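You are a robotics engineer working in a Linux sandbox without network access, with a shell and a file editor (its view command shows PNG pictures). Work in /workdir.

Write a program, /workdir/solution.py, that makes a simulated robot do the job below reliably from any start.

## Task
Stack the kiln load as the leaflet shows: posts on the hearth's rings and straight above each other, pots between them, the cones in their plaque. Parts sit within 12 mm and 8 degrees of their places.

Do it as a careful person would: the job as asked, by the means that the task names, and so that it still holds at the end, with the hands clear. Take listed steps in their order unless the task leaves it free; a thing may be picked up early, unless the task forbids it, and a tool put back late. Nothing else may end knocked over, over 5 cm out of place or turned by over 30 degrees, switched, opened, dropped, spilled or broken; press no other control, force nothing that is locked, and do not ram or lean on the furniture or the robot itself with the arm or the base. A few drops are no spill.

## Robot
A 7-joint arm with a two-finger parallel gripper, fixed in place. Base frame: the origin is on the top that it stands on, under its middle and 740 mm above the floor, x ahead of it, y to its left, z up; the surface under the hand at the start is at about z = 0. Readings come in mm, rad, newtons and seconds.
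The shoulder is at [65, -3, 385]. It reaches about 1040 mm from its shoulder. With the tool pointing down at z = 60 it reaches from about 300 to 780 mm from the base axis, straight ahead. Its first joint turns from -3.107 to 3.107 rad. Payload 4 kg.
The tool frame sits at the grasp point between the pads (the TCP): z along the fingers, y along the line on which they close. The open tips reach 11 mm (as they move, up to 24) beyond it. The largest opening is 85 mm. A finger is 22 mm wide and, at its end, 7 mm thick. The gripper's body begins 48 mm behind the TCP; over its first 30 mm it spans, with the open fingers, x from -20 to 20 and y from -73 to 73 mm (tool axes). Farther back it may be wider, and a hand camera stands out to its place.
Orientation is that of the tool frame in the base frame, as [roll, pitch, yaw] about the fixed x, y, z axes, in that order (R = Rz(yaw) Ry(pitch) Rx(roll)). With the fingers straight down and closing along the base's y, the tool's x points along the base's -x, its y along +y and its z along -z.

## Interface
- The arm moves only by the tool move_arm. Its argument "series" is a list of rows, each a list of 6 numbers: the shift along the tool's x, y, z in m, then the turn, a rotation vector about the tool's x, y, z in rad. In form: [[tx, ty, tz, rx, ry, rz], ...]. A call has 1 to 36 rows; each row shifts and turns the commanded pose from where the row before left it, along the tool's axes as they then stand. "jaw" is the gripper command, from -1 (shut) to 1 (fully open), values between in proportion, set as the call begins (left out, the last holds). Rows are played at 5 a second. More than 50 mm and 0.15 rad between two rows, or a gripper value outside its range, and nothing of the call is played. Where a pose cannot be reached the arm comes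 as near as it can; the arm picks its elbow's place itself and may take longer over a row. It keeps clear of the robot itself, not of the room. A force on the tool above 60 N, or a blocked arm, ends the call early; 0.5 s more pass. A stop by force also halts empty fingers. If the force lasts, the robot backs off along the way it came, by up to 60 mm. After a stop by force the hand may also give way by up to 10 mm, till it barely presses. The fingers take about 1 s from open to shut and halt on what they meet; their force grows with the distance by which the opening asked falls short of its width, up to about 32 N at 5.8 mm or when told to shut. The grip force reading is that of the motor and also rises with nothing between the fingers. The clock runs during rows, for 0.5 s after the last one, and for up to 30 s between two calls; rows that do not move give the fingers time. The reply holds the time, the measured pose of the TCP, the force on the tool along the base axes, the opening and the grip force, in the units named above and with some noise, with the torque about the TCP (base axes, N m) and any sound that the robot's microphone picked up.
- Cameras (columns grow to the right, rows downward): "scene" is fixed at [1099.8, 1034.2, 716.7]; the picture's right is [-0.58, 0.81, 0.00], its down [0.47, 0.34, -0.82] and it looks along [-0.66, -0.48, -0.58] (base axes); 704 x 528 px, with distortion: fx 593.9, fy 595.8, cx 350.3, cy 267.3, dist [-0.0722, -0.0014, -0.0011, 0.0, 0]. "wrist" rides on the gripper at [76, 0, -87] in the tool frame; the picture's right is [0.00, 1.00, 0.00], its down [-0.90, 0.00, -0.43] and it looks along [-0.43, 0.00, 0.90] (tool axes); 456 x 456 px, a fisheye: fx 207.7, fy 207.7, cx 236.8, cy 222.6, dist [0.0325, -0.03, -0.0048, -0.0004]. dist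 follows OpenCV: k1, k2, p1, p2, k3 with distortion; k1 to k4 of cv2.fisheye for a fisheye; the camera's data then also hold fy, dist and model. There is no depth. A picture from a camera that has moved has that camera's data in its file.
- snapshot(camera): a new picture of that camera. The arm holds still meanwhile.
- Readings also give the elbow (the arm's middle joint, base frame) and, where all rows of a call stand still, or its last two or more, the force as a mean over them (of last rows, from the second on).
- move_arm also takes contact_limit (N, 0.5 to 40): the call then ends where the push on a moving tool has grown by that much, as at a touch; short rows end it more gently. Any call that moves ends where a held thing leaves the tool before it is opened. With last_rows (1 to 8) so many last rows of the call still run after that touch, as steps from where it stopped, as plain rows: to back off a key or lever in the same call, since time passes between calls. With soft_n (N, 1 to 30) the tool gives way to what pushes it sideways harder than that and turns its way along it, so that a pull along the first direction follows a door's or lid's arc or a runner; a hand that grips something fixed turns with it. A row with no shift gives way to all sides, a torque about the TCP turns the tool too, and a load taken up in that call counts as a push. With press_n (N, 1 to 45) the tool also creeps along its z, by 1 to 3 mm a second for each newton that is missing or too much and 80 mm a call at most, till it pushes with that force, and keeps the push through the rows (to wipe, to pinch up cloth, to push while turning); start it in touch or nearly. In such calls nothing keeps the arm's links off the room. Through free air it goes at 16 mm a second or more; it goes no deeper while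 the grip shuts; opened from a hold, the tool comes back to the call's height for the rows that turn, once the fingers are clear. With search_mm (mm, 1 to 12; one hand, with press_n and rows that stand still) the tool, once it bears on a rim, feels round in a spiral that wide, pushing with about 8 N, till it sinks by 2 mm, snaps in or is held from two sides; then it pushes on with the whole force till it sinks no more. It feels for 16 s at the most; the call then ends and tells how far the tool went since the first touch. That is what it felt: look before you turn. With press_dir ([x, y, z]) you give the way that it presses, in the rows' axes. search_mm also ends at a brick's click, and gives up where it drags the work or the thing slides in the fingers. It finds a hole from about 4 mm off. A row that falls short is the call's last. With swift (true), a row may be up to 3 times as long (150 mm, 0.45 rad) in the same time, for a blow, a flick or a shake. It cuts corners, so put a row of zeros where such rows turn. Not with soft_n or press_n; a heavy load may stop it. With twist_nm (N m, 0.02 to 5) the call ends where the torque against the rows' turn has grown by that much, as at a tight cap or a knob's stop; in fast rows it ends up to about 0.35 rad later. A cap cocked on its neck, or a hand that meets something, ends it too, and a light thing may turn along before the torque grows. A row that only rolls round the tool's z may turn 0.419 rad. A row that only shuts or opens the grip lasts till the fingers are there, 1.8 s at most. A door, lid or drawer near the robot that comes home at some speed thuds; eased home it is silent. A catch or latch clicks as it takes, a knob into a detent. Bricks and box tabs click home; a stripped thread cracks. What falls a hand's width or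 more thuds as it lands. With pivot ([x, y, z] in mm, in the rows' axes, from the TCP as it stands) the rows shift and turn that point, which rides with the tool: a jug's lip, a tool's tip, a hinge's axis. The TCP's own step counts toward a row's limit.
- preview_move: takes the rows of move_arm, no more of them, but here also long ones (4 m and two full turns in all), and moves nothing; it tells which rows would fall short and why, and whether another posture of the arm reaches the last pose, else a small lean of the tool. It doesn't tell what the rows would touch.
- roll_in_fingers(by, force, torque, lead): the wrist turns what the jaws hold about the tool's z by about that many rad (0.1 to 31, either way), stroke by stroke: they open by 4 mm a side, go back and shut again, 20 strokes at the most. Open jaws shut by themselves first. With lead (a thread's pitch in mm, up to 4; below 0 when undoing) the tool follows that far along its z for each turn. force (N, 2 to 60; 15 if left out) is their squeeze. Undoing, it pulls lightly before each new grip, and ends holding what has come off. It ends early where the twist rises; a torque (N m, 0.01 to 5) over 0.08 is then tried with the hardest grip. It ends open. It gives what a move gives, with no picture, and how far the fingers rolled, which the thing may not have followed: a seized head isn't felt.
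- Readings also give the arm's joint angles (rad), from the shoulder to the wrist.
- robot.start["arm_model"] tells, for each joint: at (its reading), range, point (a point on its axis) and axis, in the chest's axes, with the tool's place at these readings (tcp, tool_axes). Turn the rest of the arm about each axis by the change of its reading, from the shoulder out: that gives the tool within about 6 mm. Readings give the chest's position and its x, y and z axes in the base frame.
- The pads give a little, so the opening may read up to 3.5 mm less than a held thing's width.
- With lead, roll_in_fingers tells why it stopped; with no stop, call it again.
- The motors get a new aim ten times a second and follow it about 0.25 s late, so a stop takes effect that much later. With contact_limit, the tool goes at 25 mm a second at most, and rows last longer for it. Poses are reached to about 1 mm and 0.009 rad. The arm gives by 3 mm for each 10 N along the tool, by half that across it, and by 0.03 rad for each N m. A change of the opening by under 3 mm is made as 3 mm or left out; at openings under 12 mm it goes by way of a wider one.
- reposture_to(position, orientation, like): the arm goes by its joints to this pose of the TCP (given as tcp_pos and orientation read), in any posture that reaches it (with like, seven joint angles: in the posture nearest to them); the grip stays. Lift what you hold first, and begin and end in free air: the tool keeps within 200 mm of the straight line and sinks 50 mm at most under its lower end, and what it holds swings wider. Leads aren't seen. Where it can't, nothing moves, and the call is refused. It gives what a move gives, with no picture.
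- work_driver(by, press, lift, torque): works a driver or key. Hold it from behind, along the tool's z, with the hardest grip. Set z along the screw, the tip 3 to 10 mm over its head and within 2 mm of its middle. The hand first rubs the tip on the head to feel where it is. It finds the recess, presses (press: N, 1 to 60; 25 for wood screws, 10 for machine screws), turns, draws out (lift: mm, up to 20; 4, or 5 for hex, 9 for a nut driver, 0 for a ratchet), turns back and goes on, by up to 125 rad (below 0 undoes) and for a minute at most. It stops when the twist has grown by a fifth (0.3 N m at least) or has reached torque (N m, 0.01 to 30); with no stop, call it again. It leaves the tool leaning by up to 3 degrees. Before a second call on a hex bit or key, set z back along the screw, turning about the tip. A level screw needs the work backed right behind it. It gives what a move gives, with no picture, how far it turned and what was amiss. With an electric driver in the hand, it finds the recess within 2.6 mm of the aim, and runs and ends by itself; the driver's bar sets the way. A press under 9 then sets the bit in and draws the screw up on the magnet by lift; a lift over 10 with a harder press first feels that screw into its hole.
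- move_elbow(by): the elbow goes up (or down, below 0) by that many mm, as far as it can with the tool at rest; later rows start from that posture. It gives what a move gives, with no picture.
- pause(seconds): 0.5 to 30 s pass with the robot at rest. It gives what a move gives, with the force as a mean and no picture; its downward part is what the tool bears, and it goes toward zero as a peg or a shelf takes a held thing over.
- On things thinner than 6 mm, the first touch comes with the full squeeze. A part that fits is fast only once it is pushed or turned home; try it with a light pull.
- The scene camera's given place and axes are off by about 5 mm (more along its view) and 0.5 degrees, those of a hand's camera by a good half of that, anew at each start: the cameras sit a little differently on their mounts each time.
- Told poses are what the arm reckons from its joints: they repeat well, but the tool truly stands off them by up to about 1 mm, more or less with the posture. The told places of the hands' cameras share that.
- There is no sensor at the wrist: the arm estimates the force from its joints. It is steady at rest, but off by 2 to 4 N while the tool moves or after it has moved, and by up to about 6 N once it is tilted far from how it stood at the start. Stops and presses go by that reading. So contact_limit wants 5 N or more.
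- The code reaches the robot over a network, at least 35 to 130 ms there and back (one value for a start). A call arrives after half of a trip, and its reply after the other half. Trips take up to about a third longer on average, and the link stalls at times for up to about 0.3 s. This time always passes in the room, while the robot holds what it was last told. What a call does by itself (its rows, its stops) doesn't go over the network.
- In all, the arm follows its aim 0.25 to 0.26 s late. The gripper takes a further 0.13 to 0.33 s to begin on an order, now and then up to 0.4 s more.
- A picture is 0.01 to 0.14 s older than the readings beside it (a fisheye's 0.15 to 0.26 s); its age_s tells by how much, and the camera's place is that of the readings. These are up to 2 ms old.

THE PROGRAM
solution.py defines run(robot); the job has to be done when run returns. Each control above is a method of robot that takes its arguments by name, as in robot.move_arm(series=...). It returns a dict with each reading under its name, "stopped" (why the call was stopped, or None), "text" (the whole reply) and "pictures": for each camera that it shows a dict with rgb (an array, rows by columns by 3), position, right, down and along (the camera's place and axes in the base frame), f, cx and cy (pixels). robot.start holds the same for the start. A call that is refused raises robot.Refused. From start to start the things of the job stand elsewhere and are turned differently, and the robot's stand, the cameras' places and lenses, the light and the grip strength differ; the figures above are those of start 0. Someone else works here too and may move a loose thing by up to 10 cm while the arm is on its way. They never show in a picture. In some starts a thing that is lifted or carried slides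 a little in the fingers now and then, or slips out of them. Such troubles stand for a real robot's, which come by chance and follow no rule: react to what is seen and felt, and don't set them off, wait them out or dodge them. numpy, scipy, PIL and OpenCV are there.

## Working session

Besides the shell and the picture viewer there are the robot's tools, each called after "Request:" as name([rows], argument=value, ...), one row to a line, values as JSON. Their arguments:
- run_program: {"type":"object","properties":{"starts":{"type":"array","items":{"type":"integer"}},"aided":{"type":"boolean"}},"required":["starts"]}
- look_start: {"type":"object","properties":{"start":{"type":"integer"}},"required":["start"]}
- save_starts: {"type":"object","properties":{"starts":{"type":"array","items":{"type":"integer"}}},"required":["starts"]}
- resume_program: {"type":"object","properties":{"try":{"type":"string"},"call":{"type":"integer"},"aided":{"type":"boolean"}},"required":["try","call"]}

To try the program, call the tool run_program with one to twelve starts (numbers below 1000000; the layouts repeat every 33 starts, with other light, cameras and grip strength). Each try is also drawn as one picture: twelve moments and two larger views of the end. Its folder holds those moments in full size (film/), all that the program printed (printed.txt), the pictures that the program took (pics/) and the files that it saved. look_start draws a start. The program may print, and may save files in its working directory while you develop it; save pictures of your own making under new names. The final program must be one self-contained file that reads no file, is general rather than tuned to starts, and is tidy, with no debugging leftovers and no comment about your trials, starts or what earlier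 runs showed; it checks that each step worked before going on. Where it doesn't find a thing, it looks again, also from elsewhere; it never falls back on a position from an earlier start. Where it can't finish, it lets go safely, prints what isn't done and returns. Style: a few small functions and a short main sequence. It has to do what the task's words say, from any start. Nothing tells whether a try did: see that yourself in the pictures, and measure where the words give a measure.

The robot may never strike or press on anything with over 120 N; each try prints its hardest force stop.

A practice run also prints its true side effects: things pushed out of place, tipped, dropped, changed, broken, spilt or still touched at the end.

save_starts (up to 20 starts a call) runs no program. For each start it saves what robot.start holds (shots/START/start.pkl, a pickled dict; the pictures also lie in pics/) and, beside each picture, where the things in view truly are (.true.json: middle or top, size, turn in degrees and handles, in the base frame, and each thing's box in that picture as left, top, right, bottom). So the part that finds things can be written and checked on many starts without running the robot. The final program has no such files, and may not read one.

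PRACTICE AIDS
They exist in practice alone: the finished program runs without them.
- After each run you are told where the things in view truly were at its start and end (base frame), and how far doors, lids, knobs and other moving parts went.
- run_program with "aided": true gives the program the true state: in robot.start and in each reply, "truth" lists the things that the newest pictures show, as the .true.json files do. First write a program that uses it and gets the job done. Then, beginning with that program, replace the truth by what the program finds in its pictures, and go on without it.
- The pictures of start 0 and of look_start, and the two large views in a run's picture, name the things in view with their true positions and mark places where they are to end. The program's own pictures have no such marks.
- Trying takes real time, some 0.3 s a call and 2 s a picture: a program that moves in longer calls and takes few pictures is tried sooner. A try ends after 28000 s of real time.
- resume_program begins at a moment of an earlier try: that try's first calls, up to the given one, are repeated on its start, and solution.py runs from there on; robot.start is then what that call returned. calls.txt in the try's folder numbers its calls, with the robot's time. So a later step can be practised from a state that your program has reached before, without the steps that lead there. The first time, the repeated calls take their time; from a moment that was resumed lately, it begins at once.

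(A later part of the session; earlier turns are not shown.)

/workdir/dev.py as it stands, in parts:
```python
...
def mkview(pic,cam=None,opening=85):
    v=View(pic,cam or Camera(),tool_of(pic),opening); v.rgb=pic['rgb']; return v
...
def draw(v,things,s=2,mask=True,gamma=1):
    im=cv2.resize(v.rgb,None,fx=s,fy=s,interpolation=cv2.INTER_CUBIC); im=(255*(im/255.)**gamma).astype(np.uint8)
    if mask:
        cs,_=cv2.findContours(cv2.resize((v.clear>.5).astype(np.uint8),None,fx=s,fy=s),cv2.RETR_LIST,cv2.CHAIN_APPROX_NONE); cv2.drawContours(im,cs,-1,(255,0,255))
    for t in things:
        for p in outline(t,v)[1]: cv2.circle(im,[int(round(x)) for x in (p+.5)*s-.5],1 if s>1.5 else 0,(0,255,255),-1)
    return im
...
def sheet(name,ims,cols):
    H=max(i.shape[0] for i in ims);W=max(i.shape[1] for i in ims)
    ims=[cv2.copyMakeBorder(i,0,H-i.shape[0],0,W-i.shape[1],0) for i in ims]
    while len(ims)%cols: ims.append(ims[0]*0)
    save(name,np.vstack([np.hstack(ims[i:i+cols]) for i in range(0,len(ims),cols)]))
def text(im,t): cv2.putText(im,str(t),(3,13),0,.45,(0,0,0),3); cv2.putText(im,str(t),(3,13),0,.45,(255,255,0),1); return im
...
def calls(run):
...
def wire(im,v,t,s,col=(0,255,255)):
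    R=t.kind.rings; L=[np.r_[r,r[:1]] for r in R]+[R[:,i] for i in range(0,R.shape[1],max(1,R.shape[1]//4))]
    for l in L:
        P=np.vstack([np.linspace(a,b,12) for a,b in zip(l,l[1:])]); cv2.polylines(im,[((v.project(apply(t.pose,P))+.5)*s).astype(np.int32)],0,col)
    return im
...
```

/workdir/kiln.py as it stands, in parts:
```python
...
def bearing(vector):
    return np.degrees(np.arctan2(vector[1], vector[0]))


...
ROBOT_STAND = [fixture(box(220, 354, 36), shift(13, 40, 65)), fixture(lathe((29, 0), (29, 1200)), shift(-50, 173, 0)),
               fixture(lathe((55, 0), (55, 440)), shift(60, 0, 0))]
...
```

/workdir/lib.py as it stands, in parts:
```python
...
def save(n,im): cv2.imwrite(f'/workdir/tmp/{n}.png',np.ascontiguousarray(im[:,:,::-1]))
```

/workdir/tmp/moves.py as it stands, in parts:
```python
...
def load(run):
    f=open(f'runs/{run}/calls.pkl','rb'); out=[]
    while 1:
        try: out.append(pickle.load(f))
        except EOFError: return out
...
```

```bash
cd /workdir; cat > tmp/sp.py <<'E'
from dev import *
import glob
rows=[]
for d in glob.glob('shots/*/start.pkl'):
    n=int(d.split('/')[1]); s=pickle.load(open(d,'rb')); rows.append((bearing(s['tcp_pos']),n,np.array(s['tcp_pos']).round(),np.array(s['joint angles']),np.array(s['elbow']).round()))
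for d in glob.glob('runs/0[12]*/calls.pkl'):
    n=int(d.split('start')[1].split('/')[0].split('_')[0]) ; 
    if n<100: continue
    s=pickle.load(open(d,'rb'))[2]; rows.append((bearing(s['tcp_pos']),n,np.array(s['tcp_pos']).round(),np.array(s['joint angles']),np.array(s['elbow']).round()))
seen=set()
for r in sorted(rows,key=lambda r:r[0]):
    if r[1] not in seen: print(round(r[0]),*r[1:]); seen.add(r[1])
print(s['arm_model']['range'])
E
python tmp/sp.py; python - <<'E'
import sys; sys.path.insert(0,'/workdir')
import os; os.chdir('/workdir')
from dev import *
for n,kw,r in calls('022_start1017'): print(n,{k:(len(v) if k=='series' else v) for k,v in kw.items()},r['text'][:600])
E
```

```text
-25 15 [ 446. -206.  370.] [-0.09  0.36  0.56  1.58 -0.2   1.25 -2.46] [211. -21. 777.]
-20 114 [ 496. -182.  369.] [ 0.07  0.48  0.73  1.46 -0.32  1.32 -2.45] [257.   6. 757.]
-5 128 [497. -45. 327.] [ 0.52  0.49  0.93  1.67 -0.41  1.2  -2.63] [239.  92. 754.]
4 1001 [542.  37. 322.] [ 0.81  0.88  1.49  1.53 -0.88  1.54 -2.46] [295. 231. 647.]
4 115 [542.  42. 313.] [ 0.82  0.88  1.46  1.54 -0.87  1.5  -2.48] [292. 232. 649.]
7 125 [540.  68. 303.] [ 0.87  0.89  1.45  1.56 -0.89  1.48 -2.52] [282. 246. 645.]
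9 116 [555.  85. 312.] [ 0.01  0.55 -0.25  1.44  0.14  1.17  2.85] [279.  -3. 744.]
14 6 [508. 123. 269.] [-0.02  0.55 -0.44  1.64  0.27  1.01  2.64] [278. -11. 745.]
15 5 [525. 141. 277.] [-0.01  0.59 -0.49  1.56  0.3   1.07  2.59] [292.  -9. 736.]
17 1014 [419. 128. 364.] [-0.13  0.28 -0.6   1.73  0.17  1.19  2.63] [169. -21. 791.]
18 1003 [426. 138. 346.] [-0.01  0.3  -0.48  1.75  0.15  1.13  2.63] [180.  -7. 788.]
21 31 [521. 198. 320.] [ 0.02  0.62 -0.66  1.42  0.38  1.24  2.43] [300.  -2. 730.]
23 1005 [505. 211. 336.] [ 0.07  0.57 -0.62  1.42  0.34  1.25  2.42] [284.   8. 741.]
24 1012 [516. 234. 262.] [ 0.17  0.67 -0.51  1.48  0.35  1.08  2.39] [316.  39. 716.]
25 130 [487. 225. 329.] [ 0.14  0.54 -0.55  1.48  0.29  1.21  2.41] [272.  23. 748.]
26 1015 [424. 204. 315.] [ 0.09  0.41 -0.58  1.73  0.25  1.08  2.39] [225.   9. 772.]
27 8 [486. 242. 356.] [ 0.27  0.5  -0.39  1.4   0.19  1.28  2.47] [255.  49. 755.]
27 20 [485. 247. 319.] [ 0.24  0.55 -0.45  1.46  0.25  1.19  2.41] [272.  47. 745.]
27 1004 [475. 243. 286.] [ 0.26  0.56 -0.43  1.56  0.25  1.08  2.4 ] [275.  50. 743.]
31 28 [466. 279. 340.] [ 0.38  0.52 -0.35  1.42  0.18  1.23  2.39] [253.  72. 752.]
31 1002 [466. 280. 365.] [ 0.44  0.49 -0.27  1.37  0.13  1.3   2.43] [239.  78. 757.]
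33 27 [456. 295. 370.] [ 0.5   0.48 -0.22  1.36  0.1   1.31  2.42] [232.  88. 758.]
36 24 [446. 321. 304.] [ 0.57  0.55 -0.2   1.46  0.12  1.14  2.35] [249. 114. 743.]
36 13 [385. 279. 317.] [ 0.55  0.38 -0.21  1.69  0.09  1.08  2.35] [196.  77. 776.]
37 102 [412. 306. 293.] [ 0.59  0.49 -0.17  1.61  0.09  1.06  2.35] [225. 105. 757.]
37 118 [434. 327. 303.] [ 0.6   0.54 -0.18  1.48  0.1   1.13  2.34] [242. 117. 746.]
39 30 [359. 287. 366.] [ 0.66  0.3  -0.13  1.64  0.04  1.2   2.34] [160.  71. 787.]
39 120 [420. 339. 359.] [ 0.72  0.48 -0.05  1.38  0.03  1.28  2.37] [209. 123. 759.]
39 124 [331. 271. 265.] [ 0.67  0.36 -0.15  1.93  0.07  0.86  2.29] [179.  87. 779.]
40 133 [386. 327. 338.] [ 0.68  0.43 -0.15  1.54  0.07  1.18  2.3 ] [199. 106. 768.]
42 131 [344. 306. 362.] [ 0.76  0.3  -0.08  1.64  0.02  1.19  2.3 ] [154.  82. 787.]
44 121 [367. 355. 333.] [ 0.77  0.45 -0.13  1.52  0.06  1.17  2.23] [195. 122. 764.]
46 1007 [380. 388. 337.] [ 0.92  0.51  0.06  1.4  -0.03  1.23  2.29] [190. 161. 751.]
46 22 [380. 389. 327.] [ 0.79  0.53 -0.14  1.41  0.08  1.2   2.2 ] [212. 147. 748.]
46 103 [323. 338. 290.] [ 0.81  0.41 -0.14  1.75  0.07  0.99  2.17] [179. 117. 771.]
46 14 [342. 360. 266.] [ 0.81  0.5  -0.13  1.68  0.08  0.96  2.17] [203. 143. 754.]
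48 117 [366. 401. 271.] [ 0.81  0.59 -0.18  1.5   0.11  1.06  2.13] [226. 166. 734.]
48 1006 [366. 402. 295.] [ 0.8   0.57 -0.19  1.46  0.11  1.12  2.13] [220. 158. 740.]
48 112 [353. 399. 329.] [ 0.87  0.51 -0.11  1.44  0.05  1.2   2.16] [196. 152. 753.]
51 2 [288. 358. 353.] [ 0.94  0.33 -0.08  1.64  0.03  1.18  2.11] [144. 107. 783.]
51 1019 [298. 373. 364.] [ 0.93  0.36 -0.1   1.55  0.04  1.23  2.11] [152. 115. 779.]
52 26 [334. 428. 292.] [ 0.9   0.58 -0.17  1.45  0.1   1.12  2.06] [207. 175. 738.]
52 119 [283. 363. 333.] [ 0.95  0.35 -0.09  1.67  0.03  1.12  2.09] [148. 115. 780.]
54 0 [273. 370. 367.] [ 1.    0.32 -0.07  1.6   0.02  1.22  2.08] [136. 108. 784.]
55 123 [308. 447. 320.] [ 1.1   0.55  0.06  1.4  -0.03  1.2   2.11] [165. 192. 744.]
58 18 [289. 460. 296.] [ 1.02  0.58 -0.14  1.43  0.09  1.14  1.97] [185. 194. 737.]
60 126 [232. 397. 366.] [ 1.08  0.34 -0.11  1.58  0.04  1.23  1.95] [130. 119. 782.]
61 23 [266. 474. 276.] [ 1.09  0.61 -0.12  1.45  0.08  1.09  1.92] [176. 209. 731.]
61 34 [222. 403. 354.] [ 1.11  0.35 -0.11  1.6   0.04  1.19  1.92] [129. 126. 780.]
62 12 [223. 417. 314.] [ 1.14  0.42 -0.08  1.64  0.04  1.09  1.91] [136. 152. 770.]
63 9 [208. 411. 365.] [ 1.15  0.34 -0.1   1.57  0.04  1.22  1.89] [123. 127. 781.]
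64 29 [187. 382. 324.] [ 1.19  0.31 -0.07  1.76  0.02  1.07  1.87] [112. 117. 786.]
65 11 [217. 476. 341.] [ 1.23  0.51 -0.04  1.39  0.02  1.24  1.88] [134. 191. 752.]
68 19 [193. 478. 319.] [ 1.23  0.52 -0.1   1.46  0.05  1.17  1.8 ] [134. 194. 751.]
70 21 [154. 426. 284.] [ 1.23  0.44 -0.17  1.73  0.09  0.99  1.71] [125. 164. 767.]
73 122 [163. 519. 273.] [ 1.36  0.63 -0.02  1.41  0.01  1.1   1.76] [117. 242. 724.]
73 25 [138. 452. 361.] [ 1.31  0.4  -0.13  1.51  0.05  1.24  1.7 ] [107. 156. 773.]
74 129 [118. 410. 299.] [ 1.37  0.37 -0.07  1.77  0.03  1.    1.68] [ 95. 147. 778.]
74 127 [143. 510. 273.] [ 1.4   0.61 -0.01  1.46  0.01  1.08  1.73] [106. 235. 731.]
75 1010 [120. 434. 311.] [ 1.38  0.4  -0.07  1.68  0.03  1.07  1.68] [ 97. 160. 772.]
75 1013 [140. 507. 293.] [ 1.33  0.58 -0.13  1.44  0.08  1.13  1.67] [120. 223. 737.]
75 17 [111. 430. 292.] [ 1.31  0.42 -0.19  1.72  0.09  1.01  1.61] [109. 163. 770.]
76 10 [114. 445. 297.] [ 1.34  0.45 -0.15  1.66  0.08  1.04  1.62] [106. 174. 765.]
78 7 [108. 497. 350.] [ 1.52  0.49  0.07  1.39 -0.04  1.26  1.7 ] [ 76. 199. 755.]
79 1018 [ 84. 452. 280.] [ 1.4   0.47 -0.17  1.68  0.09  1.    1.54] [ 98. 188. 760.]
82 4 [ 70. 512. 316.] [ 1.5   0.56 -0.09  1.4   0.05  1.19  1.55] [ 82. 220. 743.]
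83 32 [ 57. 456. 368.] [ 1.52  0.39 -0.08  1.5   0.03  1.25  1.54] [ 73. 158. 775.]
85 1016 [ 37. 436. 342.] [ 1.55  0.36 -0.1   1.62  0.04  1.16  1.48] [ 69. 150. 778.]
88 1000 [ 15. 460. 366.] [ 1.62  0.4  -0.07  1.49  0.03  1.25  1.45] [ 57. 164. 773.]
89 1011 [  6. 460. 364.] [ 1.64  0.4  -0.07  1.49  0.03  1.25  1.44] [ 54. 165. 772.]
90 3 [ -3. 460. 332.] [ 1.63  0.44 -0.11  1.55  0.05  1.16  1.39] [ 55. 177. 766.]
91 1017 [ -4. 459. 296.] [ 1.62  0.47 -0.13  1.61  0.07  1.06  1.37] [ 56. 192. 759.]
92 16 [-19. 460. 355.] [ 1.67  0.42 -0.09  1.49  0.04  1.23  1.37] [ 48. 170. 769.]
95 1009 [-42. 458. 330.] [ 1.7   0.45 -0.13  1.53  0.06  1.16  1.3 ] [ 41. 181. 764.]
95 1008 [-45. 471. 293.] [ 1.7   0.52 -0.13  1.55  0.07  1.08  1.29] [ 39. 207. 751.]
[[-3.05433, 3.05433], [-2.19911, 2.19911], [-3.05433, 3.05433], [0.03491, 2.53073], [-3.05433, 3.05433], [-2.04204, 2.04204], [-3.05433, 3.05433]]
start {} clock: 0.0
tcp_pos: [-4.1, 459.2, 296.5]
orientation: [-3.14, 0.0, 3.141]
ft_force: [0.0, 0.0, 0.0]
moment: [0.0, 0.0, 0.0]
gripper_width: 85.3
grip_force: 0.0
joint angles: [1.618, 0.475, -0.133, 1.611, 0.07, 1.061, 1.372]
elbow: [56.1, 191.9, 759.1]
chest position: [-0.0, 0.1, 385.0]
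chest axes: [[1.0, 0.0, 0.0], [0.0, 1.0, 0.0], [0.0, 0.0, 1.0]]
move_arm {'series': 5} clock: 2.2
tcp_pos: [-4.1, 459.2, 390.4]
orientation: [-3.141, 0.002, 3.141]
ft_force: [0.8, 0.3, 0.2]
mean force: [0.38, -0.32, 0.51]
moment: [-0.15, -0.03, -0.04]
gripper_width: 85.3
grip_force: 0.0
joint angles: [1.48, 0.412, -0.344, 1.414, 0.14, 1.34, 1.311]
elbow: [80.9, 164.9, 771.0]
joints allow a turn about the tool's z of: [0.0, -2.443]
chest position: [-0.0, 0.1, 385.0]
chest axes: [[1.0, 0.0, 0.0], [0.0, 1.0, 0.0], [0.0, 0.0, 1.0]]
move_arm {'series': 18} clock: 3.3
tcp_pos: [-3.8, 460.0, 390.4]
orientation: [-3.141, 0.002, 3.125]
ft_force: [-0.6, -0.3, 1.3]
moment: [-0.06, -0.07, -0.06]
gripper_width: 85.3
grip_force: 0.1
joint angles: [1.482, 0.414, -0.344, 1.412, 0.141, 1.34, 1.295]
elbow: [80.8, 166.1, 771.0]
joints allow a turn about the tool's z of: [0.0, -2.618]
chest position: [-0.0, 0.1, 385.0]
chest axes: [[1.0, 0.0, 0.0], [0.0, 1.0, 0.0], [0.0, 0.0, 1.0]]
stops so far: 1
stopped in row 2: the arm was blocked (arm near the robot's body); the commanded pose is now the measured one
```

```bash
cd /workdir; cat > tmp/t1.py <<'E'
from dev import *
ims=[]
for run in ('022_start1017','022_start1008'):
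    cs=calls(run); v=mkview(cs[0][2]['pictures']['scene']); im=draw(v,[],s=1,mask=False)
    for t in ROBOT_STAND: wire(im,v,t,1)
    ims.append(text(im,run))
    for n,kw,r in cs[:6]: print(run[4:],n,np.array(r.get('tcp_pos',0)),np.array(r.get('joint angles',0)),np.array(r.get('elbow',0)),[l for l in r['text'].split('\n') if 'allow' in l or 'stop' in l])
sheet('a',ims,2)
E
python tmp/t1.py; grep -l "REFUSED" runs/*/log.txt | wc -l; grep -h "REFUSED" runs/01[7-9]*/log.txt runs/02*/log.txt
```

```text
start1017 start [ -4.1 459.2 296.5] [ 1.62  0.47 -0.13  1.61  0.07  1.06  1.37] [ 56.1 191.9 759.1] []
start1017 move_arm [ -4.1 459.2 390.4] [ 1.48  0.41 -0.34  1.41  0.14  1.34  1.31] [ 80.9 164.9 771. ] ["joints allow a turn about the tool's z of: [0.0, -2.443]"]
start1017 move_arm [ -3.8 460.  390.4] [ 1.48  0.41 -0.34  1.41  0.14  1.34  1.29] [ 80.8 166.1 771. ] ["joints allow a turn about the tool's z of: [0.0, -2.618]", 'stops so far: 1', "stopped in row 2: the arm was blocked (arm near the robot's body); the commanded pose is now the measured one"]
start1008 start [-45.2 470.9 293.1] [ 1.7   0.52 -0.13  1.55  0.07  1.08  1.29] [ 39.1 207.  751.1] []
start1008 move_arm [-44.9 471.  389.9] [ 1.53  0.47 -0.42  1.35  0.19  1.37  1.2 ] [ 73.9 186.8 762.1] ["joints allow a turn about the tool's z of: [0.0, -2.618]"]
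start1008 move_arm [-44.9 471.2 389.7] [ 1.52  0.47 -0.43  1.35  0.19  1.36 -0.28] [ 74.9 187.1 762.1] ["joints allow a turn about the tool's z of: [0.0, -4.014]"]
start1008 move_arm [ 86.6 433.6 331.2] [ 1.21  0.41 -0.42  1.64  0.18  1.14  0.05] [124.  151.9 772. ] ["joints allow a turn about the tool's z of: [1.571, -3.84]"]
start1008 reposture_to [219.  396.6 271.7] [ 1.2   0.43  0.02  1.78 -0.02  0.94  0.57] [128.  160.3 767.9] []
start1008 move_arm [218.6 396.9 271.8] [ 1.2   0.43  0.02  1.78 -0.01  0.94  0.57] [128.  160.3 767.9] ["joints allow a turn about the tool's z of: [3.316, -3.665]"]
--
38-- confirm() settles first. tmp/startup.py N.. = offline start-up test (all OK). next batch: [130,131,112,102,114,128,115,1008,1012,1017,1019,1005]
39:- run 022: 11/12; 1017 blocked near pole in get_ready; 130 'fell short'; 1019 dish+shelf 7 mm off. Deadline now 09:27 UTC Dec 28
6
   REFUSED hop [ 1.57  0.4   0.    1.71 -0.    1.03  0.88]
   REFUSED hop [ 1.43  0.26  0.    1.51  0.    1.37 -0.14]
   REFUSED hop [ 1.53  0.45 -0.41  1.36  0.18  1.37 -0.28]
   REFUSED hop [ 1.51  0.37  0.    1.64 -0.01  1.13  0.22]
   REFUSED hop [ 1.59  0.39 -0.17  1.43  0.07  1.33 -0.19]
   REFUSED hop [1.43 0.38 0.   1.85 0.   0.91 0.3 ]
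```

View /workdir/tmp/a.png

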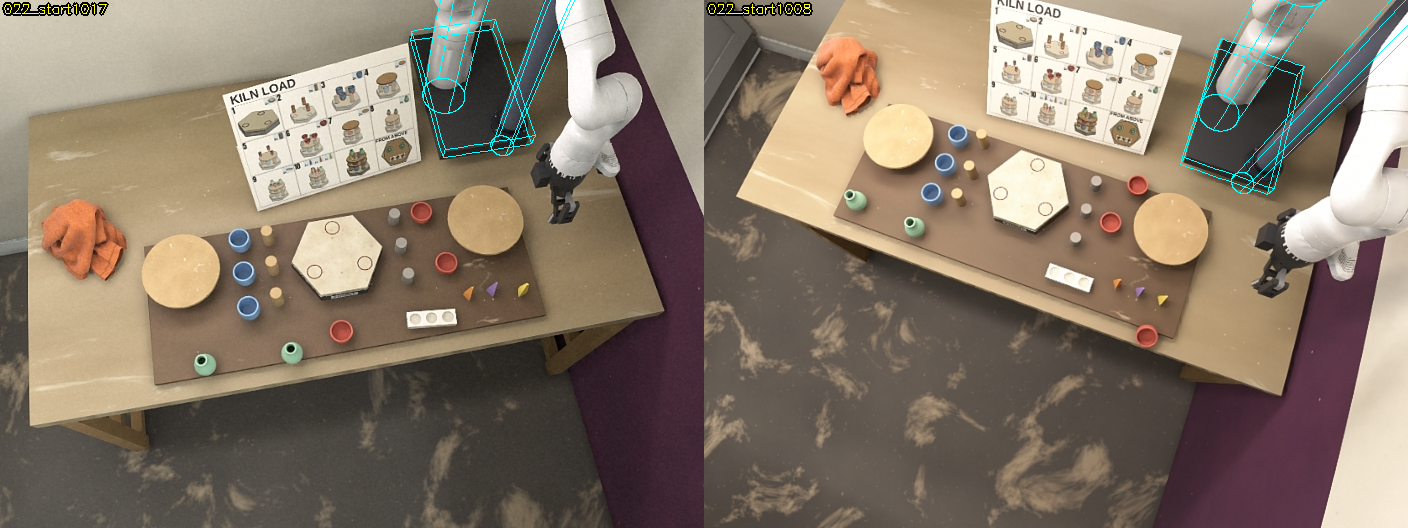

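```bash
cd /workdir; cat > tmp/t2.py <<'E'
from dev import *
import glob
rows=[]
for d in sorted(glob.glob('runs/01[4-9]*/calls.pkl')+glob.glob('runs/02*/calls.pkl')):
    f=open(d,'rb'); i=0
    while 1:
        try: n,kw,r=pickle.load(f)
        except EOFError: break
        if 'elbow' in r and n!='start':
            t=r['text']; al=[l for l in t.split('\n') if 'allow' in l]
            a=[float(x) for x in al[0].split('[')[1].rstrip(']').split(',')] if al else [9,9]
            rows.append([*r['elbow'],*r['joint angles'],*r['tcp_pos'],*a,n=='reposture_to','body' in t])
            if 'body' in t: print(d,i,n,np.array(r['elbow']),np.array(r['joint angles']),np.array(r['tcp_pos']),t[-150:])
        i+=1
R=np.array(rows,float); np.save('tmp/elb.npy',R); print(R.shape)
d=np.hypot(R[:,0]+50,R[:,1]-173)
for z in range(600,800,10):
    m=(R[:,2]>=z)&(R[:,2]<z+10)
    if m.any():
        k=np.where(m)[0][np.argmin(R[m,0])]; k2=np.where(m)[0][np.argmin(d[m])]
        print(z,m.sum(),'minx',R[k,:3],R[k,3:7],'mind',round(d[k2]),R[k2,:3],R[k2,3:7],R[k2,10:16])
E
python tmp/t2.py; cat mk.sh; cat src/exp_head.py
```

```text
runs/022_start1017/calls.pkl 2 move_arm [ 80.8 166.1 771. ] [ 1.48  0.41 -0.34  1.41  0.14  1.34  1.29] [ -3.8 460.  390.4] , 0.0], [0.0, 0.0, 1.0]]
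stops so far: 1
stopped in row 2: the arm was blocked (arm near the robot's body); the commanded pose is now the measured one
(19614, 17)
600 706 minx [ 40.9 355.9 608.1] [ 1.64  1.01 -0.02  1.49] mind 204 [ 40.9 355.9 608.1] [ 1.64  1.01 -0.02  1.49] [ 15.7  542.8   46.4    1.92  -2.27   0.  ]
610 845 minx [ 31.2 352.2 612.9] [ 1.67  1.   -0.12  1.54] mind 197 [ 31.2 352.2 612.9] [ 1.67  1.   -0.12  1.54] [-30.   522.    46.6    1.75  -4.71   0.  ]
620 726 minx [ 33.9 341.  629.9] [ 1.66  0.95 -0.13  1.54] mind 188 [ 33.9 341.  629.9] [ 1.66  0.95 -0.13  1.54] [-29.8  522.7   71.9    1.75  -4.71   0.  ]
630 981 minx [-46.  320.1 637.1] [ 1.91  0.93 -0.12  1.9 ] mind 147 [-46.  320.1 637.1] [ 1.91  0.93 -0.12  1.9 ] [-30.   522.    71.1    0.52  -5.41   0.  ]
640 1201 minx [ 44.  332.9 642.3] [ 1.64  0.92 -0.41  1.83] mind 185 [ 53.  326.8 648.9] [ 1.61  0.89 -0.11  1.41] [  2.3  556.5  130.6    2.09  -0.87   0.  ]
650 1212 minx [ 33.2 323.9 652.1] [ 1.67  0.88 -0.04  1.74] mind 172 [ 43.  317.9 659.9] [ 1.64  0.86 -0.02  1.48] [ 16.   542.8  132.1    1.75  -2.27   0.  ]
660 1184 minx [ 32.1 314.9 661.9] [ 1.68  0.85 -0.04  1.73] mind 164 [ 32.1 314.9 661.9] [ 1.68  0.85 -0.04  1.73] [ -3.1  476.9   85.7    1.4   -2.09   0.  ]
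670 1049 minx [-20.  289.1 679.9] [ 1.86  0.8  -0.19  1.91] mind 120 [-20.  289.1 679.9] [ 1.86  0.8  -0.19  1.91] [-30.2  522.2  131.4    0.87  -5.24   0.  ]
680 1143 minx [ 34.  290.  689.1] [ 1.68  0.76 -0.03  1.72] mind 144 [ 34.  290.  689.1] [ 1.68  0.76 -0.03  1.72] [ -3.   477.1  130.3    1.57  -2.09   0.  ]
690 908 minx [114.  279.2 695.1] [ 1.4   0.74 -0.02  1.78] mind 195 [114.  279.2 695.1] [ 1.4   0.74 -0.02  1.78] [131.6 462.9 130.3   9.    9.    1. ]
700 1060 minx [ 57.9 272.9 704.9] [1.6  0.7  0.06 1.87] mind 147 [ 57.9 272.9 704.9] [1.6  0.7  0.06 1.87] [ 64.9  444.1  130.5    2.09  -2.44   0.  ]
710 874 minx [ 63.8 257.2 718. ] [ 1.58  0.66 -0.28  1.71] mind 142 [ 63.8 257.2 718. ] [ 1.58  0.66 -0.28  1.71] [ 37.3 454.9 198.5   9.    9.    1. ]
720 688 minx [ 15.  244.1 724.8] [ 1.77  0.64 -0.37  1.9 ] mind 96 [ 15.  244.1 724.8] [ 1.77  0.64 -0.37  1.9 ] [-41.6  506.   210.8    0.    -5.24   0.  ]
730 384 minx [ 66.  225.9 739.9] [ 1.57  0.57 -0.1   2.37] mind 127 [ 66.  225.9 739.9] [ 1.57  0.57 -0.1   2.37] [119.4  267.9  134.3    0.87  -0.87   0.  ]
740 353 minx [120.1 206.  747.2] [ 1.31  0.54 -0.14  2.3 ] mind 173 [120.1 206.  747.2] [ 1.31  0.54 -0.14  2.3 ] [185.3  284.9  150.8    2.27  -0.7    0.  ]
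750 178 minx [ 93.8 200.9 753. ] [1.43 0.5  0.04 1.14] mind 146 [ 93.8 200.9 753. ] [1.43 0.5  0.04 1.14] [142.9 510.4 420.    9.    9.    1. ]
760 381 minx [ 73.9 186.8 762.1] [ 1.53  0.47 -0.42  1.35] mind 125 [ 73.9 186.8 762.1] [ 1.53  0.47 -0.42  1.35] [-44.9  471.   389.9    0.    -2.62   0.  ]
770 153 minx [ 70.9 163.  773.1] [ 1.54  0.4  -0.04  1.71] mind 121 [ 70.9 163.  773.1] [ 1.54  0.4  -0.04  1.71] [ 61.2  432.6  302.     0.    -3.32   0.  ]
780 66 minx [102.9 130.2 783. ] [ 1.29  0.33 -0.01  1.66] mind 159 [102.9 130.2 783. ] [ 1.29  0.33 -0.01  1.66] [171.  408.9 345.5   9.    9.    1. ]
790 69 minx [ 91. 105. 791.] [ 1.33  0.27 -0.12  1.51] mind 157 [ 91. 105. 791.] [ 1.33  0.27 -0.12  1.51] [118.6  410.7  420.3    0.    -4.19   0.  ]
#!/bin/bash
# mk.sh < body : experiment program
(cat core.py; tail -n +2 src/exp_head.py; python3 -c "
import lib; s=lib.load(0); print('ST=',{k:s[k] for k in ('arm_model','chest position')})"; cat) > solution.py; python3 -c "import solution"; rm -f log.txt
from core import *
import pickle
np.set_printoptions(precision=1,suppress=True,linewidth=200)
LOG=open('log.txt','w')
class X(Arm):
    def log(s,tag):
        r=s.reading; print(tag,s.pose[:3,3],'err',s.measured()[:3,3]-s.pose[:3,3],r['stopped'],'t',r['clock'],'F',r['ft_force'],'M',r['moment'],'w',r['gripper_width'],r['grip_force'],'q',np.round(r['joint angles'],2).tolist(), r['text'].split('chest axes')[1].split('\n',1)[1:],file=LOG,flush=True)
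    def g(s,*a,**k): ok=s.go(*a,**k); s.log('go'); return ok
    def j(s,w,n=1): s.play([],still=n,jaw=jaw(w)); s.log(f'jaw {w}')
    def e(s,by=300):
        z=s.reading['elbow'][2]; s.reading=s.robot.move_elbow(by=by); s.log(f'elbow {z}->{s.reading["elbow"][2]}')
    def shot(s,name=None,cam='wrist'):
        r=s.robot.snapshot(camera=cam)
        print('   shot',cam,[(t['centre'],t['tilt']) for t in r.get('truth',[]) if name and name in t['name']],file=LOG,flush=True); return r
```

```bash
cd /workdir; ls runs/022_start1017 runs/022_start1017/film; python -c "
from PIL import Image; import glob
for f in glob.glob('runs/022_start1017/*.png')+glob.glob('runs/022_start1017/film/*')[:2]: print(f,Image.open(f).size)"
```

```text
runs/022_start1017:
calls.pkl
calls.txt
film
film.png
log.txt
pics
printed.txt
solution.py

runs/022_start1017/film:
00_0s.png
01_0s.png
02_0s.png
03_0s.png
04_0s.png
05_0s.png
06_3s.png
07_3s.png
08_3s.png
09_3s.png
10_3s.png
11_3s.png
runs/022_start1017/film.png (1280, 1000)
runs/022_start1017/film/01_0s.png (640, 400)
runs/022_start1017/film/03_0s.png (640, 400)
```

View /workdir/runs/022_start1017/film.png

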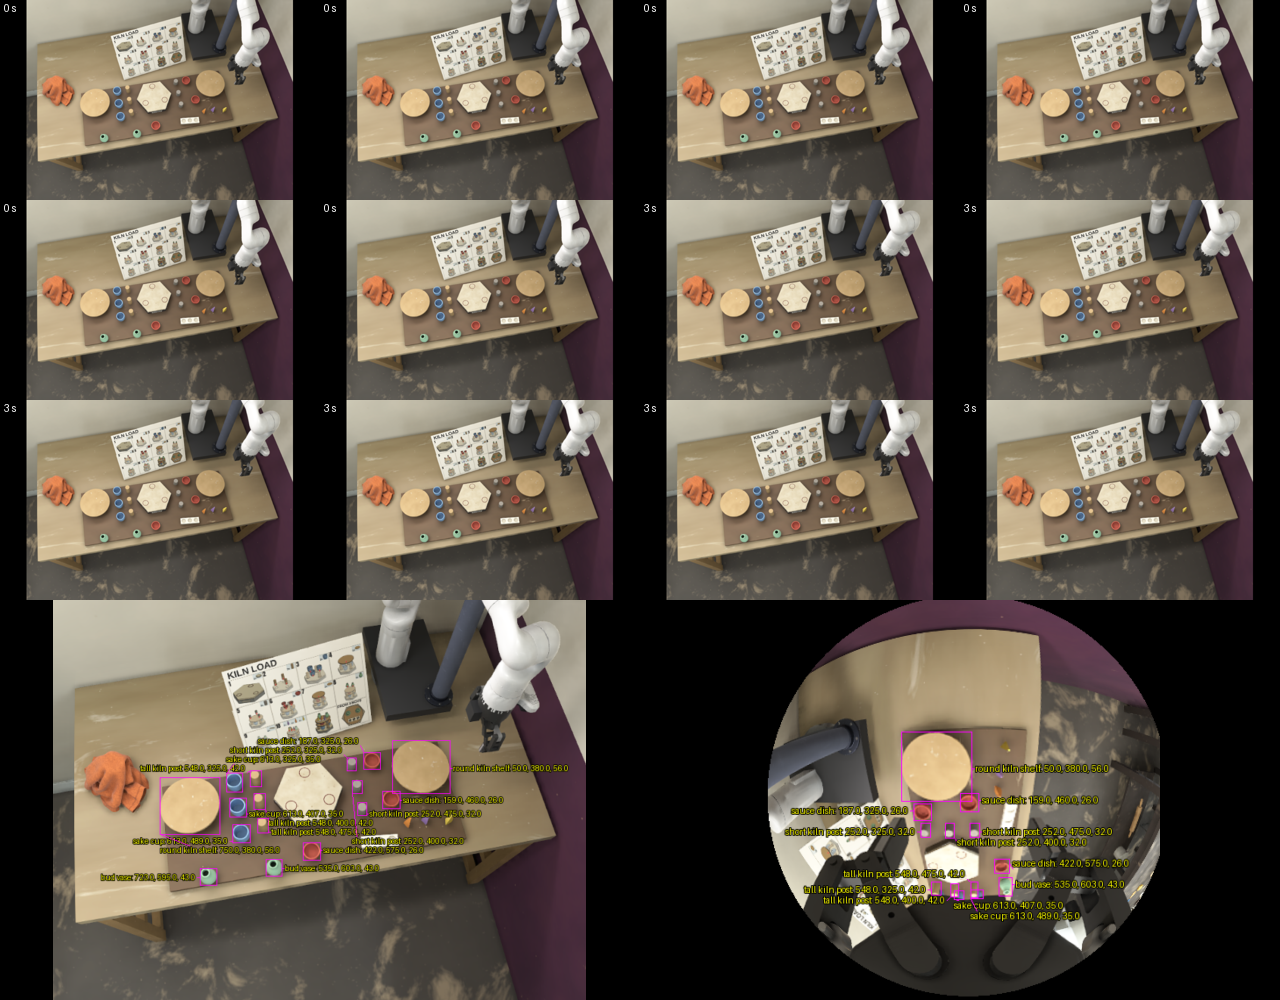

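```bash
cd /workdir; for r in runs/022_*; do echo $r; grep -A12 "^   from shelf" $r/log.txt | grep -E "from shelf|grip|touch|refit shelf" | cut -c1-150 | awk '/from shelf/{printf "\n   %s", $0; next} /grip/{printf " | %s",$0} /touch/{printf " | %s",$0}' | sed 's/  */ /g'; echo; done 2>/dev/null | cut -c1-260
```

```text
runs/022_start1005

 from shelf [ 764.23 -367.12 52. ] to [ 530.79 -105.56 108. ] tilt 55 86 width 8 | grip 24.1 34.8 [-2.1, 0.1, 3.4] [ 0.68 -5.85 -1.4 ] | touch [ 0.99 -0.19 -3.34] [0.1, -0.3, -1.0] False 8.1
 from shelf [269.14 127.09 52. ] to [ 530.79 -105.56 156. ] tilt 62 86 width 8 | grip 20.9 35.2 [1.4, -0.7, 4.8] [ 0.33 2.99 -0.56] | touch [ 0.01 -0.07 -4.14] [-0.4, -1.0, -1.7] False 8.1
runs/022_start1008

 from shelf [798.77 379.77 52. ] to [449.69 400.37 108. ] tilt 62 86 width 8 | grip 18.0 31.8 [-2.7, -0.4, 3.4] [ 0.77 -3.97 -2.12] | touch [ 0.43 0.18 -4.44] [-3.0, 3.6, -2.6] False 8.1
 from shelf [100.58 380.29 52. ] to [449.69 400.37 156. ] tilt 62 86 width 8 | grip 19.5 31.3 [-0.3, -0.3, 4.7] [-0.27 -2.68 -1.14] | touch [-0.17 0.08 -4.34] [-0.9, 5.0, -3.6] False 8.1
runs/022_start1012

 from shelf [799.29 381.29 52. ] to [449.79 401.28 108. ] tilt 62 86 width 8 | grip 20.4 25.0 [-0.2, -1.1, 3.0] [ 0.55 -5.26 -0.98] | touch [ 0.14 0.39 -3.34] [0.0, -1.5, -2.2] True 8.0
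 from shelf [100.57 381.08 52. ] to [449.79 401.28 156. ] tilt 62 86 width 8 | grip 20.4 24.9 [2.1, -2.9, 4.6] [ 0.32 -2.61 -1.06] | touch [ 0.19 -0.04 -4.34] [-1.2, -2.6, -0.9] False 8.0
runs/022_start1017

runs/022_start1019

 from shelf [799.82 281.53 52. ] to [450.3 301.88 108. ] tilt 62 86 width 8 | grip 19.5 35.8 [-0.5, -0.3, 6.6] [ 1.61 5.36 -2.69] | touch [ 0.03 0.23 -4.54] [0.9, -1.6, 1.7] False 8.1
 from shelf [101.32 281.03 52. ] to [450.3 301.88 156. ] tilt 62 86 width 8 | grip 20.8 36.2 [1.6, -0.8, 7.0] [-0.35 2.78 -0.95] | touch [ 0.27 -0.2 -4.44] [1.7, -2.7, 1.9] False 8.1
runs/022_start102

 from shelf [700.43 380.84 52. ] to [351.21 401.09 108. ] tilt 62 86 width 8 | grip 19.6 30.2 [0.0, -0.3, 6.8] [ 0.42 -4.75 -1.94] | touch [ 0.11 0.18 -4.24] [0.2, 0.5, 5.1] False 7.9
 from shelf [ 2.4 381.02 52. ] to [351.21 401.09 156. ] tilt 55 86 width 8 | grip 24.0 30.8 [4.9, 0.9, 5.6] [ 0.15 4.07 -1.51] | touch [ 0.25 0.45 -4.64] [1.0, 0.6, 3.2] False 7.9
runs/022_start112

 from shelf [748.16 379.32 52. ] to [398.64 399.3 108. ] tilt 55 86 width 8 | grip 24.4 25.5 [3.0, -2.8, 4.6] [ 0.86 -5.21 -1.8 ] | touch [-0.01 0.28 -3.64] [4.6, -2.8, -0.1] True 8.1
 from shelf [ 49.94 379.12 52. ] to [398.64 399.3 156. ] tilt 62 86 width 8 | grip 21.3 25.9 [0.1, -3.6, 8.2] [-0.17 2.83 -1.7 ] | touch [-0.01 0.48 -4.14] [4.5, -1.2, 2.8] False 8.1
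runs/022_start114

 from shelf [ 762.74 -366.39 52. ] to [ 529.38 -104.85 108. ] tilt 62 86 width 8 | grip 19.5 29.9 [-1.7, 3.8, 5.9] [-0.07 -4.29 -1.1 ] | touch [ 0.08 -0.12 -3.94] [-1.3, 5.8, 0.9] False 8.0
 from shelf [268.06 127.65 52. ] to [ 529.38 -104.85 156. ] tilt 62 86 width 8 | grip 21.1 29.7 [-1.9, 1.0, 6.9] [ 0.21 3.02 -0.93] | touch [ 0.38 0.58 -4.14] [-1.3, 4.8, -0.1] False 8.0
runs/022_start115

 from shelf [800.78 379.79 52. ] to [450.96 400.13 108. ] tilt 62 86 width 8 | grip 20.8 31.4 [-2.0, -0.5, 4.5] [ 1.34 5.54 -2.58] | touch [ 0.55 -0.14 -4.14] [-3.7, -2.9, 0.6] False 8.1
 from shelf [102.01 380.21 52. ] to [450.96 400.13 156. ] tilt 62 86 width 8 | grip 20.8 31.7 [0.0, -4.8, 4.8] [-0.01 3.27 -1.08] | touch [ 0.2 0.34 -4.14] [-4.1, -2.1, 0.4] False 8.1
runs/022_start128

 from shelf [799.68 282.98 52. ] to [449.89 302.42 108. ] tilt 62 86 width 8 | grip 19.2 32.9 [3.8, 2.6, 2.2] [ 1.29 4.71 -2.42] | touch [ 0.15 0.24 -4.14] [3.9, 1.5, -2.5] False 8.1
 from shelf [100.53 280.81 52. ] to [449.89 302.42 156. ] tilt 62 86 width 8 | grip 20.8 32.8 [0.2, -0.9, 8.3] [ 0.13 3.12 -1.58] | touch [-0.05 0.04 -4.44] [2.6, 1.9, -3.4] False 8.1
 from shelf [449.22 308.85 156. ] to [449.89 302.42 156. ] tilt 87 86 width 8 | grip 8.1 33.2 [1.1, 1.0, -2.4] [-0.15 -0.75 -0.3 ] | touch [-0.15 0.04 -3.94] [2.8, 1.8, -5.5] True 8.1
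runs/022_start130

 from shelf [750.54 329.54 52. ] to [401.29 350.07 108. ] tilt 62 86 width 8
 from shelf [749.82 331.57 52. ] to [401.29 350.07 108. ] tilt 62 86 width 8 | grip 18.0 35.9 [-1.2, 0.2, 5.3] [ 1.26 -6.54 -2.82] | touch [ 0.64 0.23 -4.14] [-2.3, 1.7, -1.3] False 7.9
 from shelf [ 52.03 329.94 52. ] to [401.29 350.07 156. ] tilt 55 86 width 8 | grip 23.8 35.7 [5.2, 1.1, 8.6] [ 0.09 3.29 -2.28] | touch [ 0.28 0.2 -4.34] [-1.7, 1.6, -0.8] False 7.9
runs/022_start131

 from shelf [800.29 281.08 52. ] to [450.26 301.54 108. ] tilt 62 86 width 8 | grip 20.7 23.6 [0.0, 0.2, 6.5] [ 0.26 3.35 -1.15] | touch [ 0.27 0.38 -3.94] [1.7, -1.0, 3.3] False 8.1
 from shelf [100.67 281.23 52. ] to [450.26 301.54 156. ] tilt 62 86 width 8 | grip 20.7 23.7 [6.4, -2.2, 5.2] [ 0.57 2.47 -0.89] | touch [ 0.37 0.18 -4.54] [2.6, -0.5, 3.9] False 8.1
```

```bash
cd /workdir; grep -n "STEP shelf" runs/022_start1019/log.txt; awk '/STEP dish/{f=1} f' runs/022_start1019/log.txt | grep -v guess | awk '/STEP plaque/{exit} 1' | cut -c1-170 | grep -v picture | tail -62
```

```text
170:STEP shelf [450.3  301.88 108.  ] 0 1 1
253:STEP shelf [450.3  301.88 156.  ] 0 1 1
STEP dish [450.33 354.41 116.  ] 0 3 3
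   options 2898 [12, 12, 12]
   from dish [237.86 389.92  12.  ] to [450.33 354.41 116.  ] tilt 0 0 width 49
   refit dish [0.29 0.55 0.  ] 0.0 [0.94 0.98 1.  ] [238.15 390.46  12.  ]
   refit dish [ 0.01 -0.06  0.  ] 0.0 [0.91 0.93 1.  ] [238.16 390.4   12.  ]
   grip 48.0 35.5 [-1.4, -2.5, 3.4] [ 0.44 -0.29 -0.92]
   lifted 48.0 [-2.33, 0.46, 0.48]
   touch [0.67 0.09 1.12] [-1.2, -0.3, 0.9] True 48.0
   refit dish [-0.21  0.04  0.  ] 0.0 [0.96 0.98 1.  ] [450.12 354.45 116.  ]
STEP dish [404.79 275.64 116.  ] 0 2 2
   options 887 [40, 40, 41]
   from dish [214.4  310.36  12.  ] to [404.79 275.64 116.  ] tilt 15 15 width 49
   refit dish [ 0.88 -0.22  0.  ] 0.0 [0.92 0.98 1.  ] [215.28 310.15  12.  ]
   refit dish [ 0.35 -0.21  0.  ] 0.0 [0.9  0.98 1.  ] [215.63 309.93  12.  ]
   grip 49.3 35.7 [-0.9, 0.9, 3.0] [-0.41  0.12 -0.49]
   lifted 49.3 [-1.7, 1.14, -0.74]
   touch [0.37 0.07 0.48] [-1.8, -1.0, 0.7] True 49.3
   refit dish [-0.17  0.98  0.  ] 0.0 [0.95 0.98 1.  ] [404.62 276.62 116.  ]
STEP dish [495.78 275.58 116.  ] 0 1 1
   options 327 [88, 89, 89]
   from dish [213.5  206.58  12.  ] to [495.78 275.58 116.  ] tilt 15 15 width 49
   refit dish [ 1.13 -2.64  0.  ] 0.0 [0.93 0.98 1.  ] [214.64 203.94  12.  ]
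   refit dish [-0.17 -0.12  0.  ] 0.0 [0.94 0.97 1.  ] [214.46 203.81  12.  ]
   grip 48.7 34.9 [-1.8, 1.2, 1.2] [ 0.35 -0.13 -0.8 ]
   lifted 48.7 [-0.57, -0.82, -0.79]
   touch [0.5  0.3  0.58] [0.1, -1.4, 1.6] True 48.7
   refit dish [ 0.24 -0.06  0.  ] 0.0 [0.94 0.97 1.  ] [496.02 275.52 116.  ]
STEP shelf [450.3  301.88 156.  ] 0 1 1
   options 450 [241, 241, 242]
   from shelf [101.32 281.03  52.  ] to [450.3  301.88 156.  ] tilt 62 86 width 8
   refit shelf [-1.13  0.02  0.  ] 0.0 [0.64 0.91 0.89] [100.2  281.05  52.  ]
   grip 20.8 36.2 [1.6, -0.8, 7.0] [-0.35  2.78 -0.95]
   lifted 8.1 [-2.04, 2.83, 0.6]
   touch [ 0.27 -0.2  -4.44] [1.7, -2.7, 1.9] False 8.1
   refit shelf [-0.07  4.56  0.  ] 0.0 [0.87 0.94 1.  ] [450.23 306.44 156.  ]
STEP vase [494.78 274.35 164.  ] 0 2 2
   options 1238 [9, 9, 9]
   from vase [695.12 512.64  12.  ] to [494.78 274.35 164.  ] tilt 30 30 width 25
   refit vase [1.52 0.16 0.  ] 0.0 [0.95 0.91 1.  ] [696.64 512.8   12.  ]
   refit vase [0.36 0.4  0.  ] 0.0 [0.95 0.94 1.  ] [697.  513.2  12. ]
   grip 26.0 36.1 [1.2, -2.0, 0.0] [-0.08 -0.13 -0.22]
   lifted 26.0 [-1.17, -0.19, -0.75]
   touch [0.32 0.17 0.25] [0.7, -1.3, 0.5] True 26.0
   refit vase [1.39 0.92 0.  ] 0.0 [0.96 0.74 1.  ] [496.17 275.27 164.  ]
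STEP vase [405.78 274.4  164.  ] 0 1 1
   options 223 [22, 26, 26]
   from vase [836.89 449.99  12.  ] to [405.78 274.4  164.  ] tilt 45 45 width 25
   refit vase [0.61 0.83 0.  ] 0.0 [0.93 0.87 1.  ] [837.51 450.82  12.  ]
   refit vase [ 0.46 -0.8   0.  ] 0.0 [0.96 0.81 1.  ] [837.97 450.02  12.  ]
   grip 25.7 36.1 [-1.3, -1.5, 2.2] [ 0.78  0.46 -0.52]
   lifted 25.7 [-0.32, -1.3, 0.18]
   touch [ 0.09 -0.29  1.12] [1.8, 0.2, 1.1] True 25.7
   refit vase [0.58 0.88 0.  ] 0.0 [0.95 0.78 1.  ] [406.36 275.28 164.  ]
```

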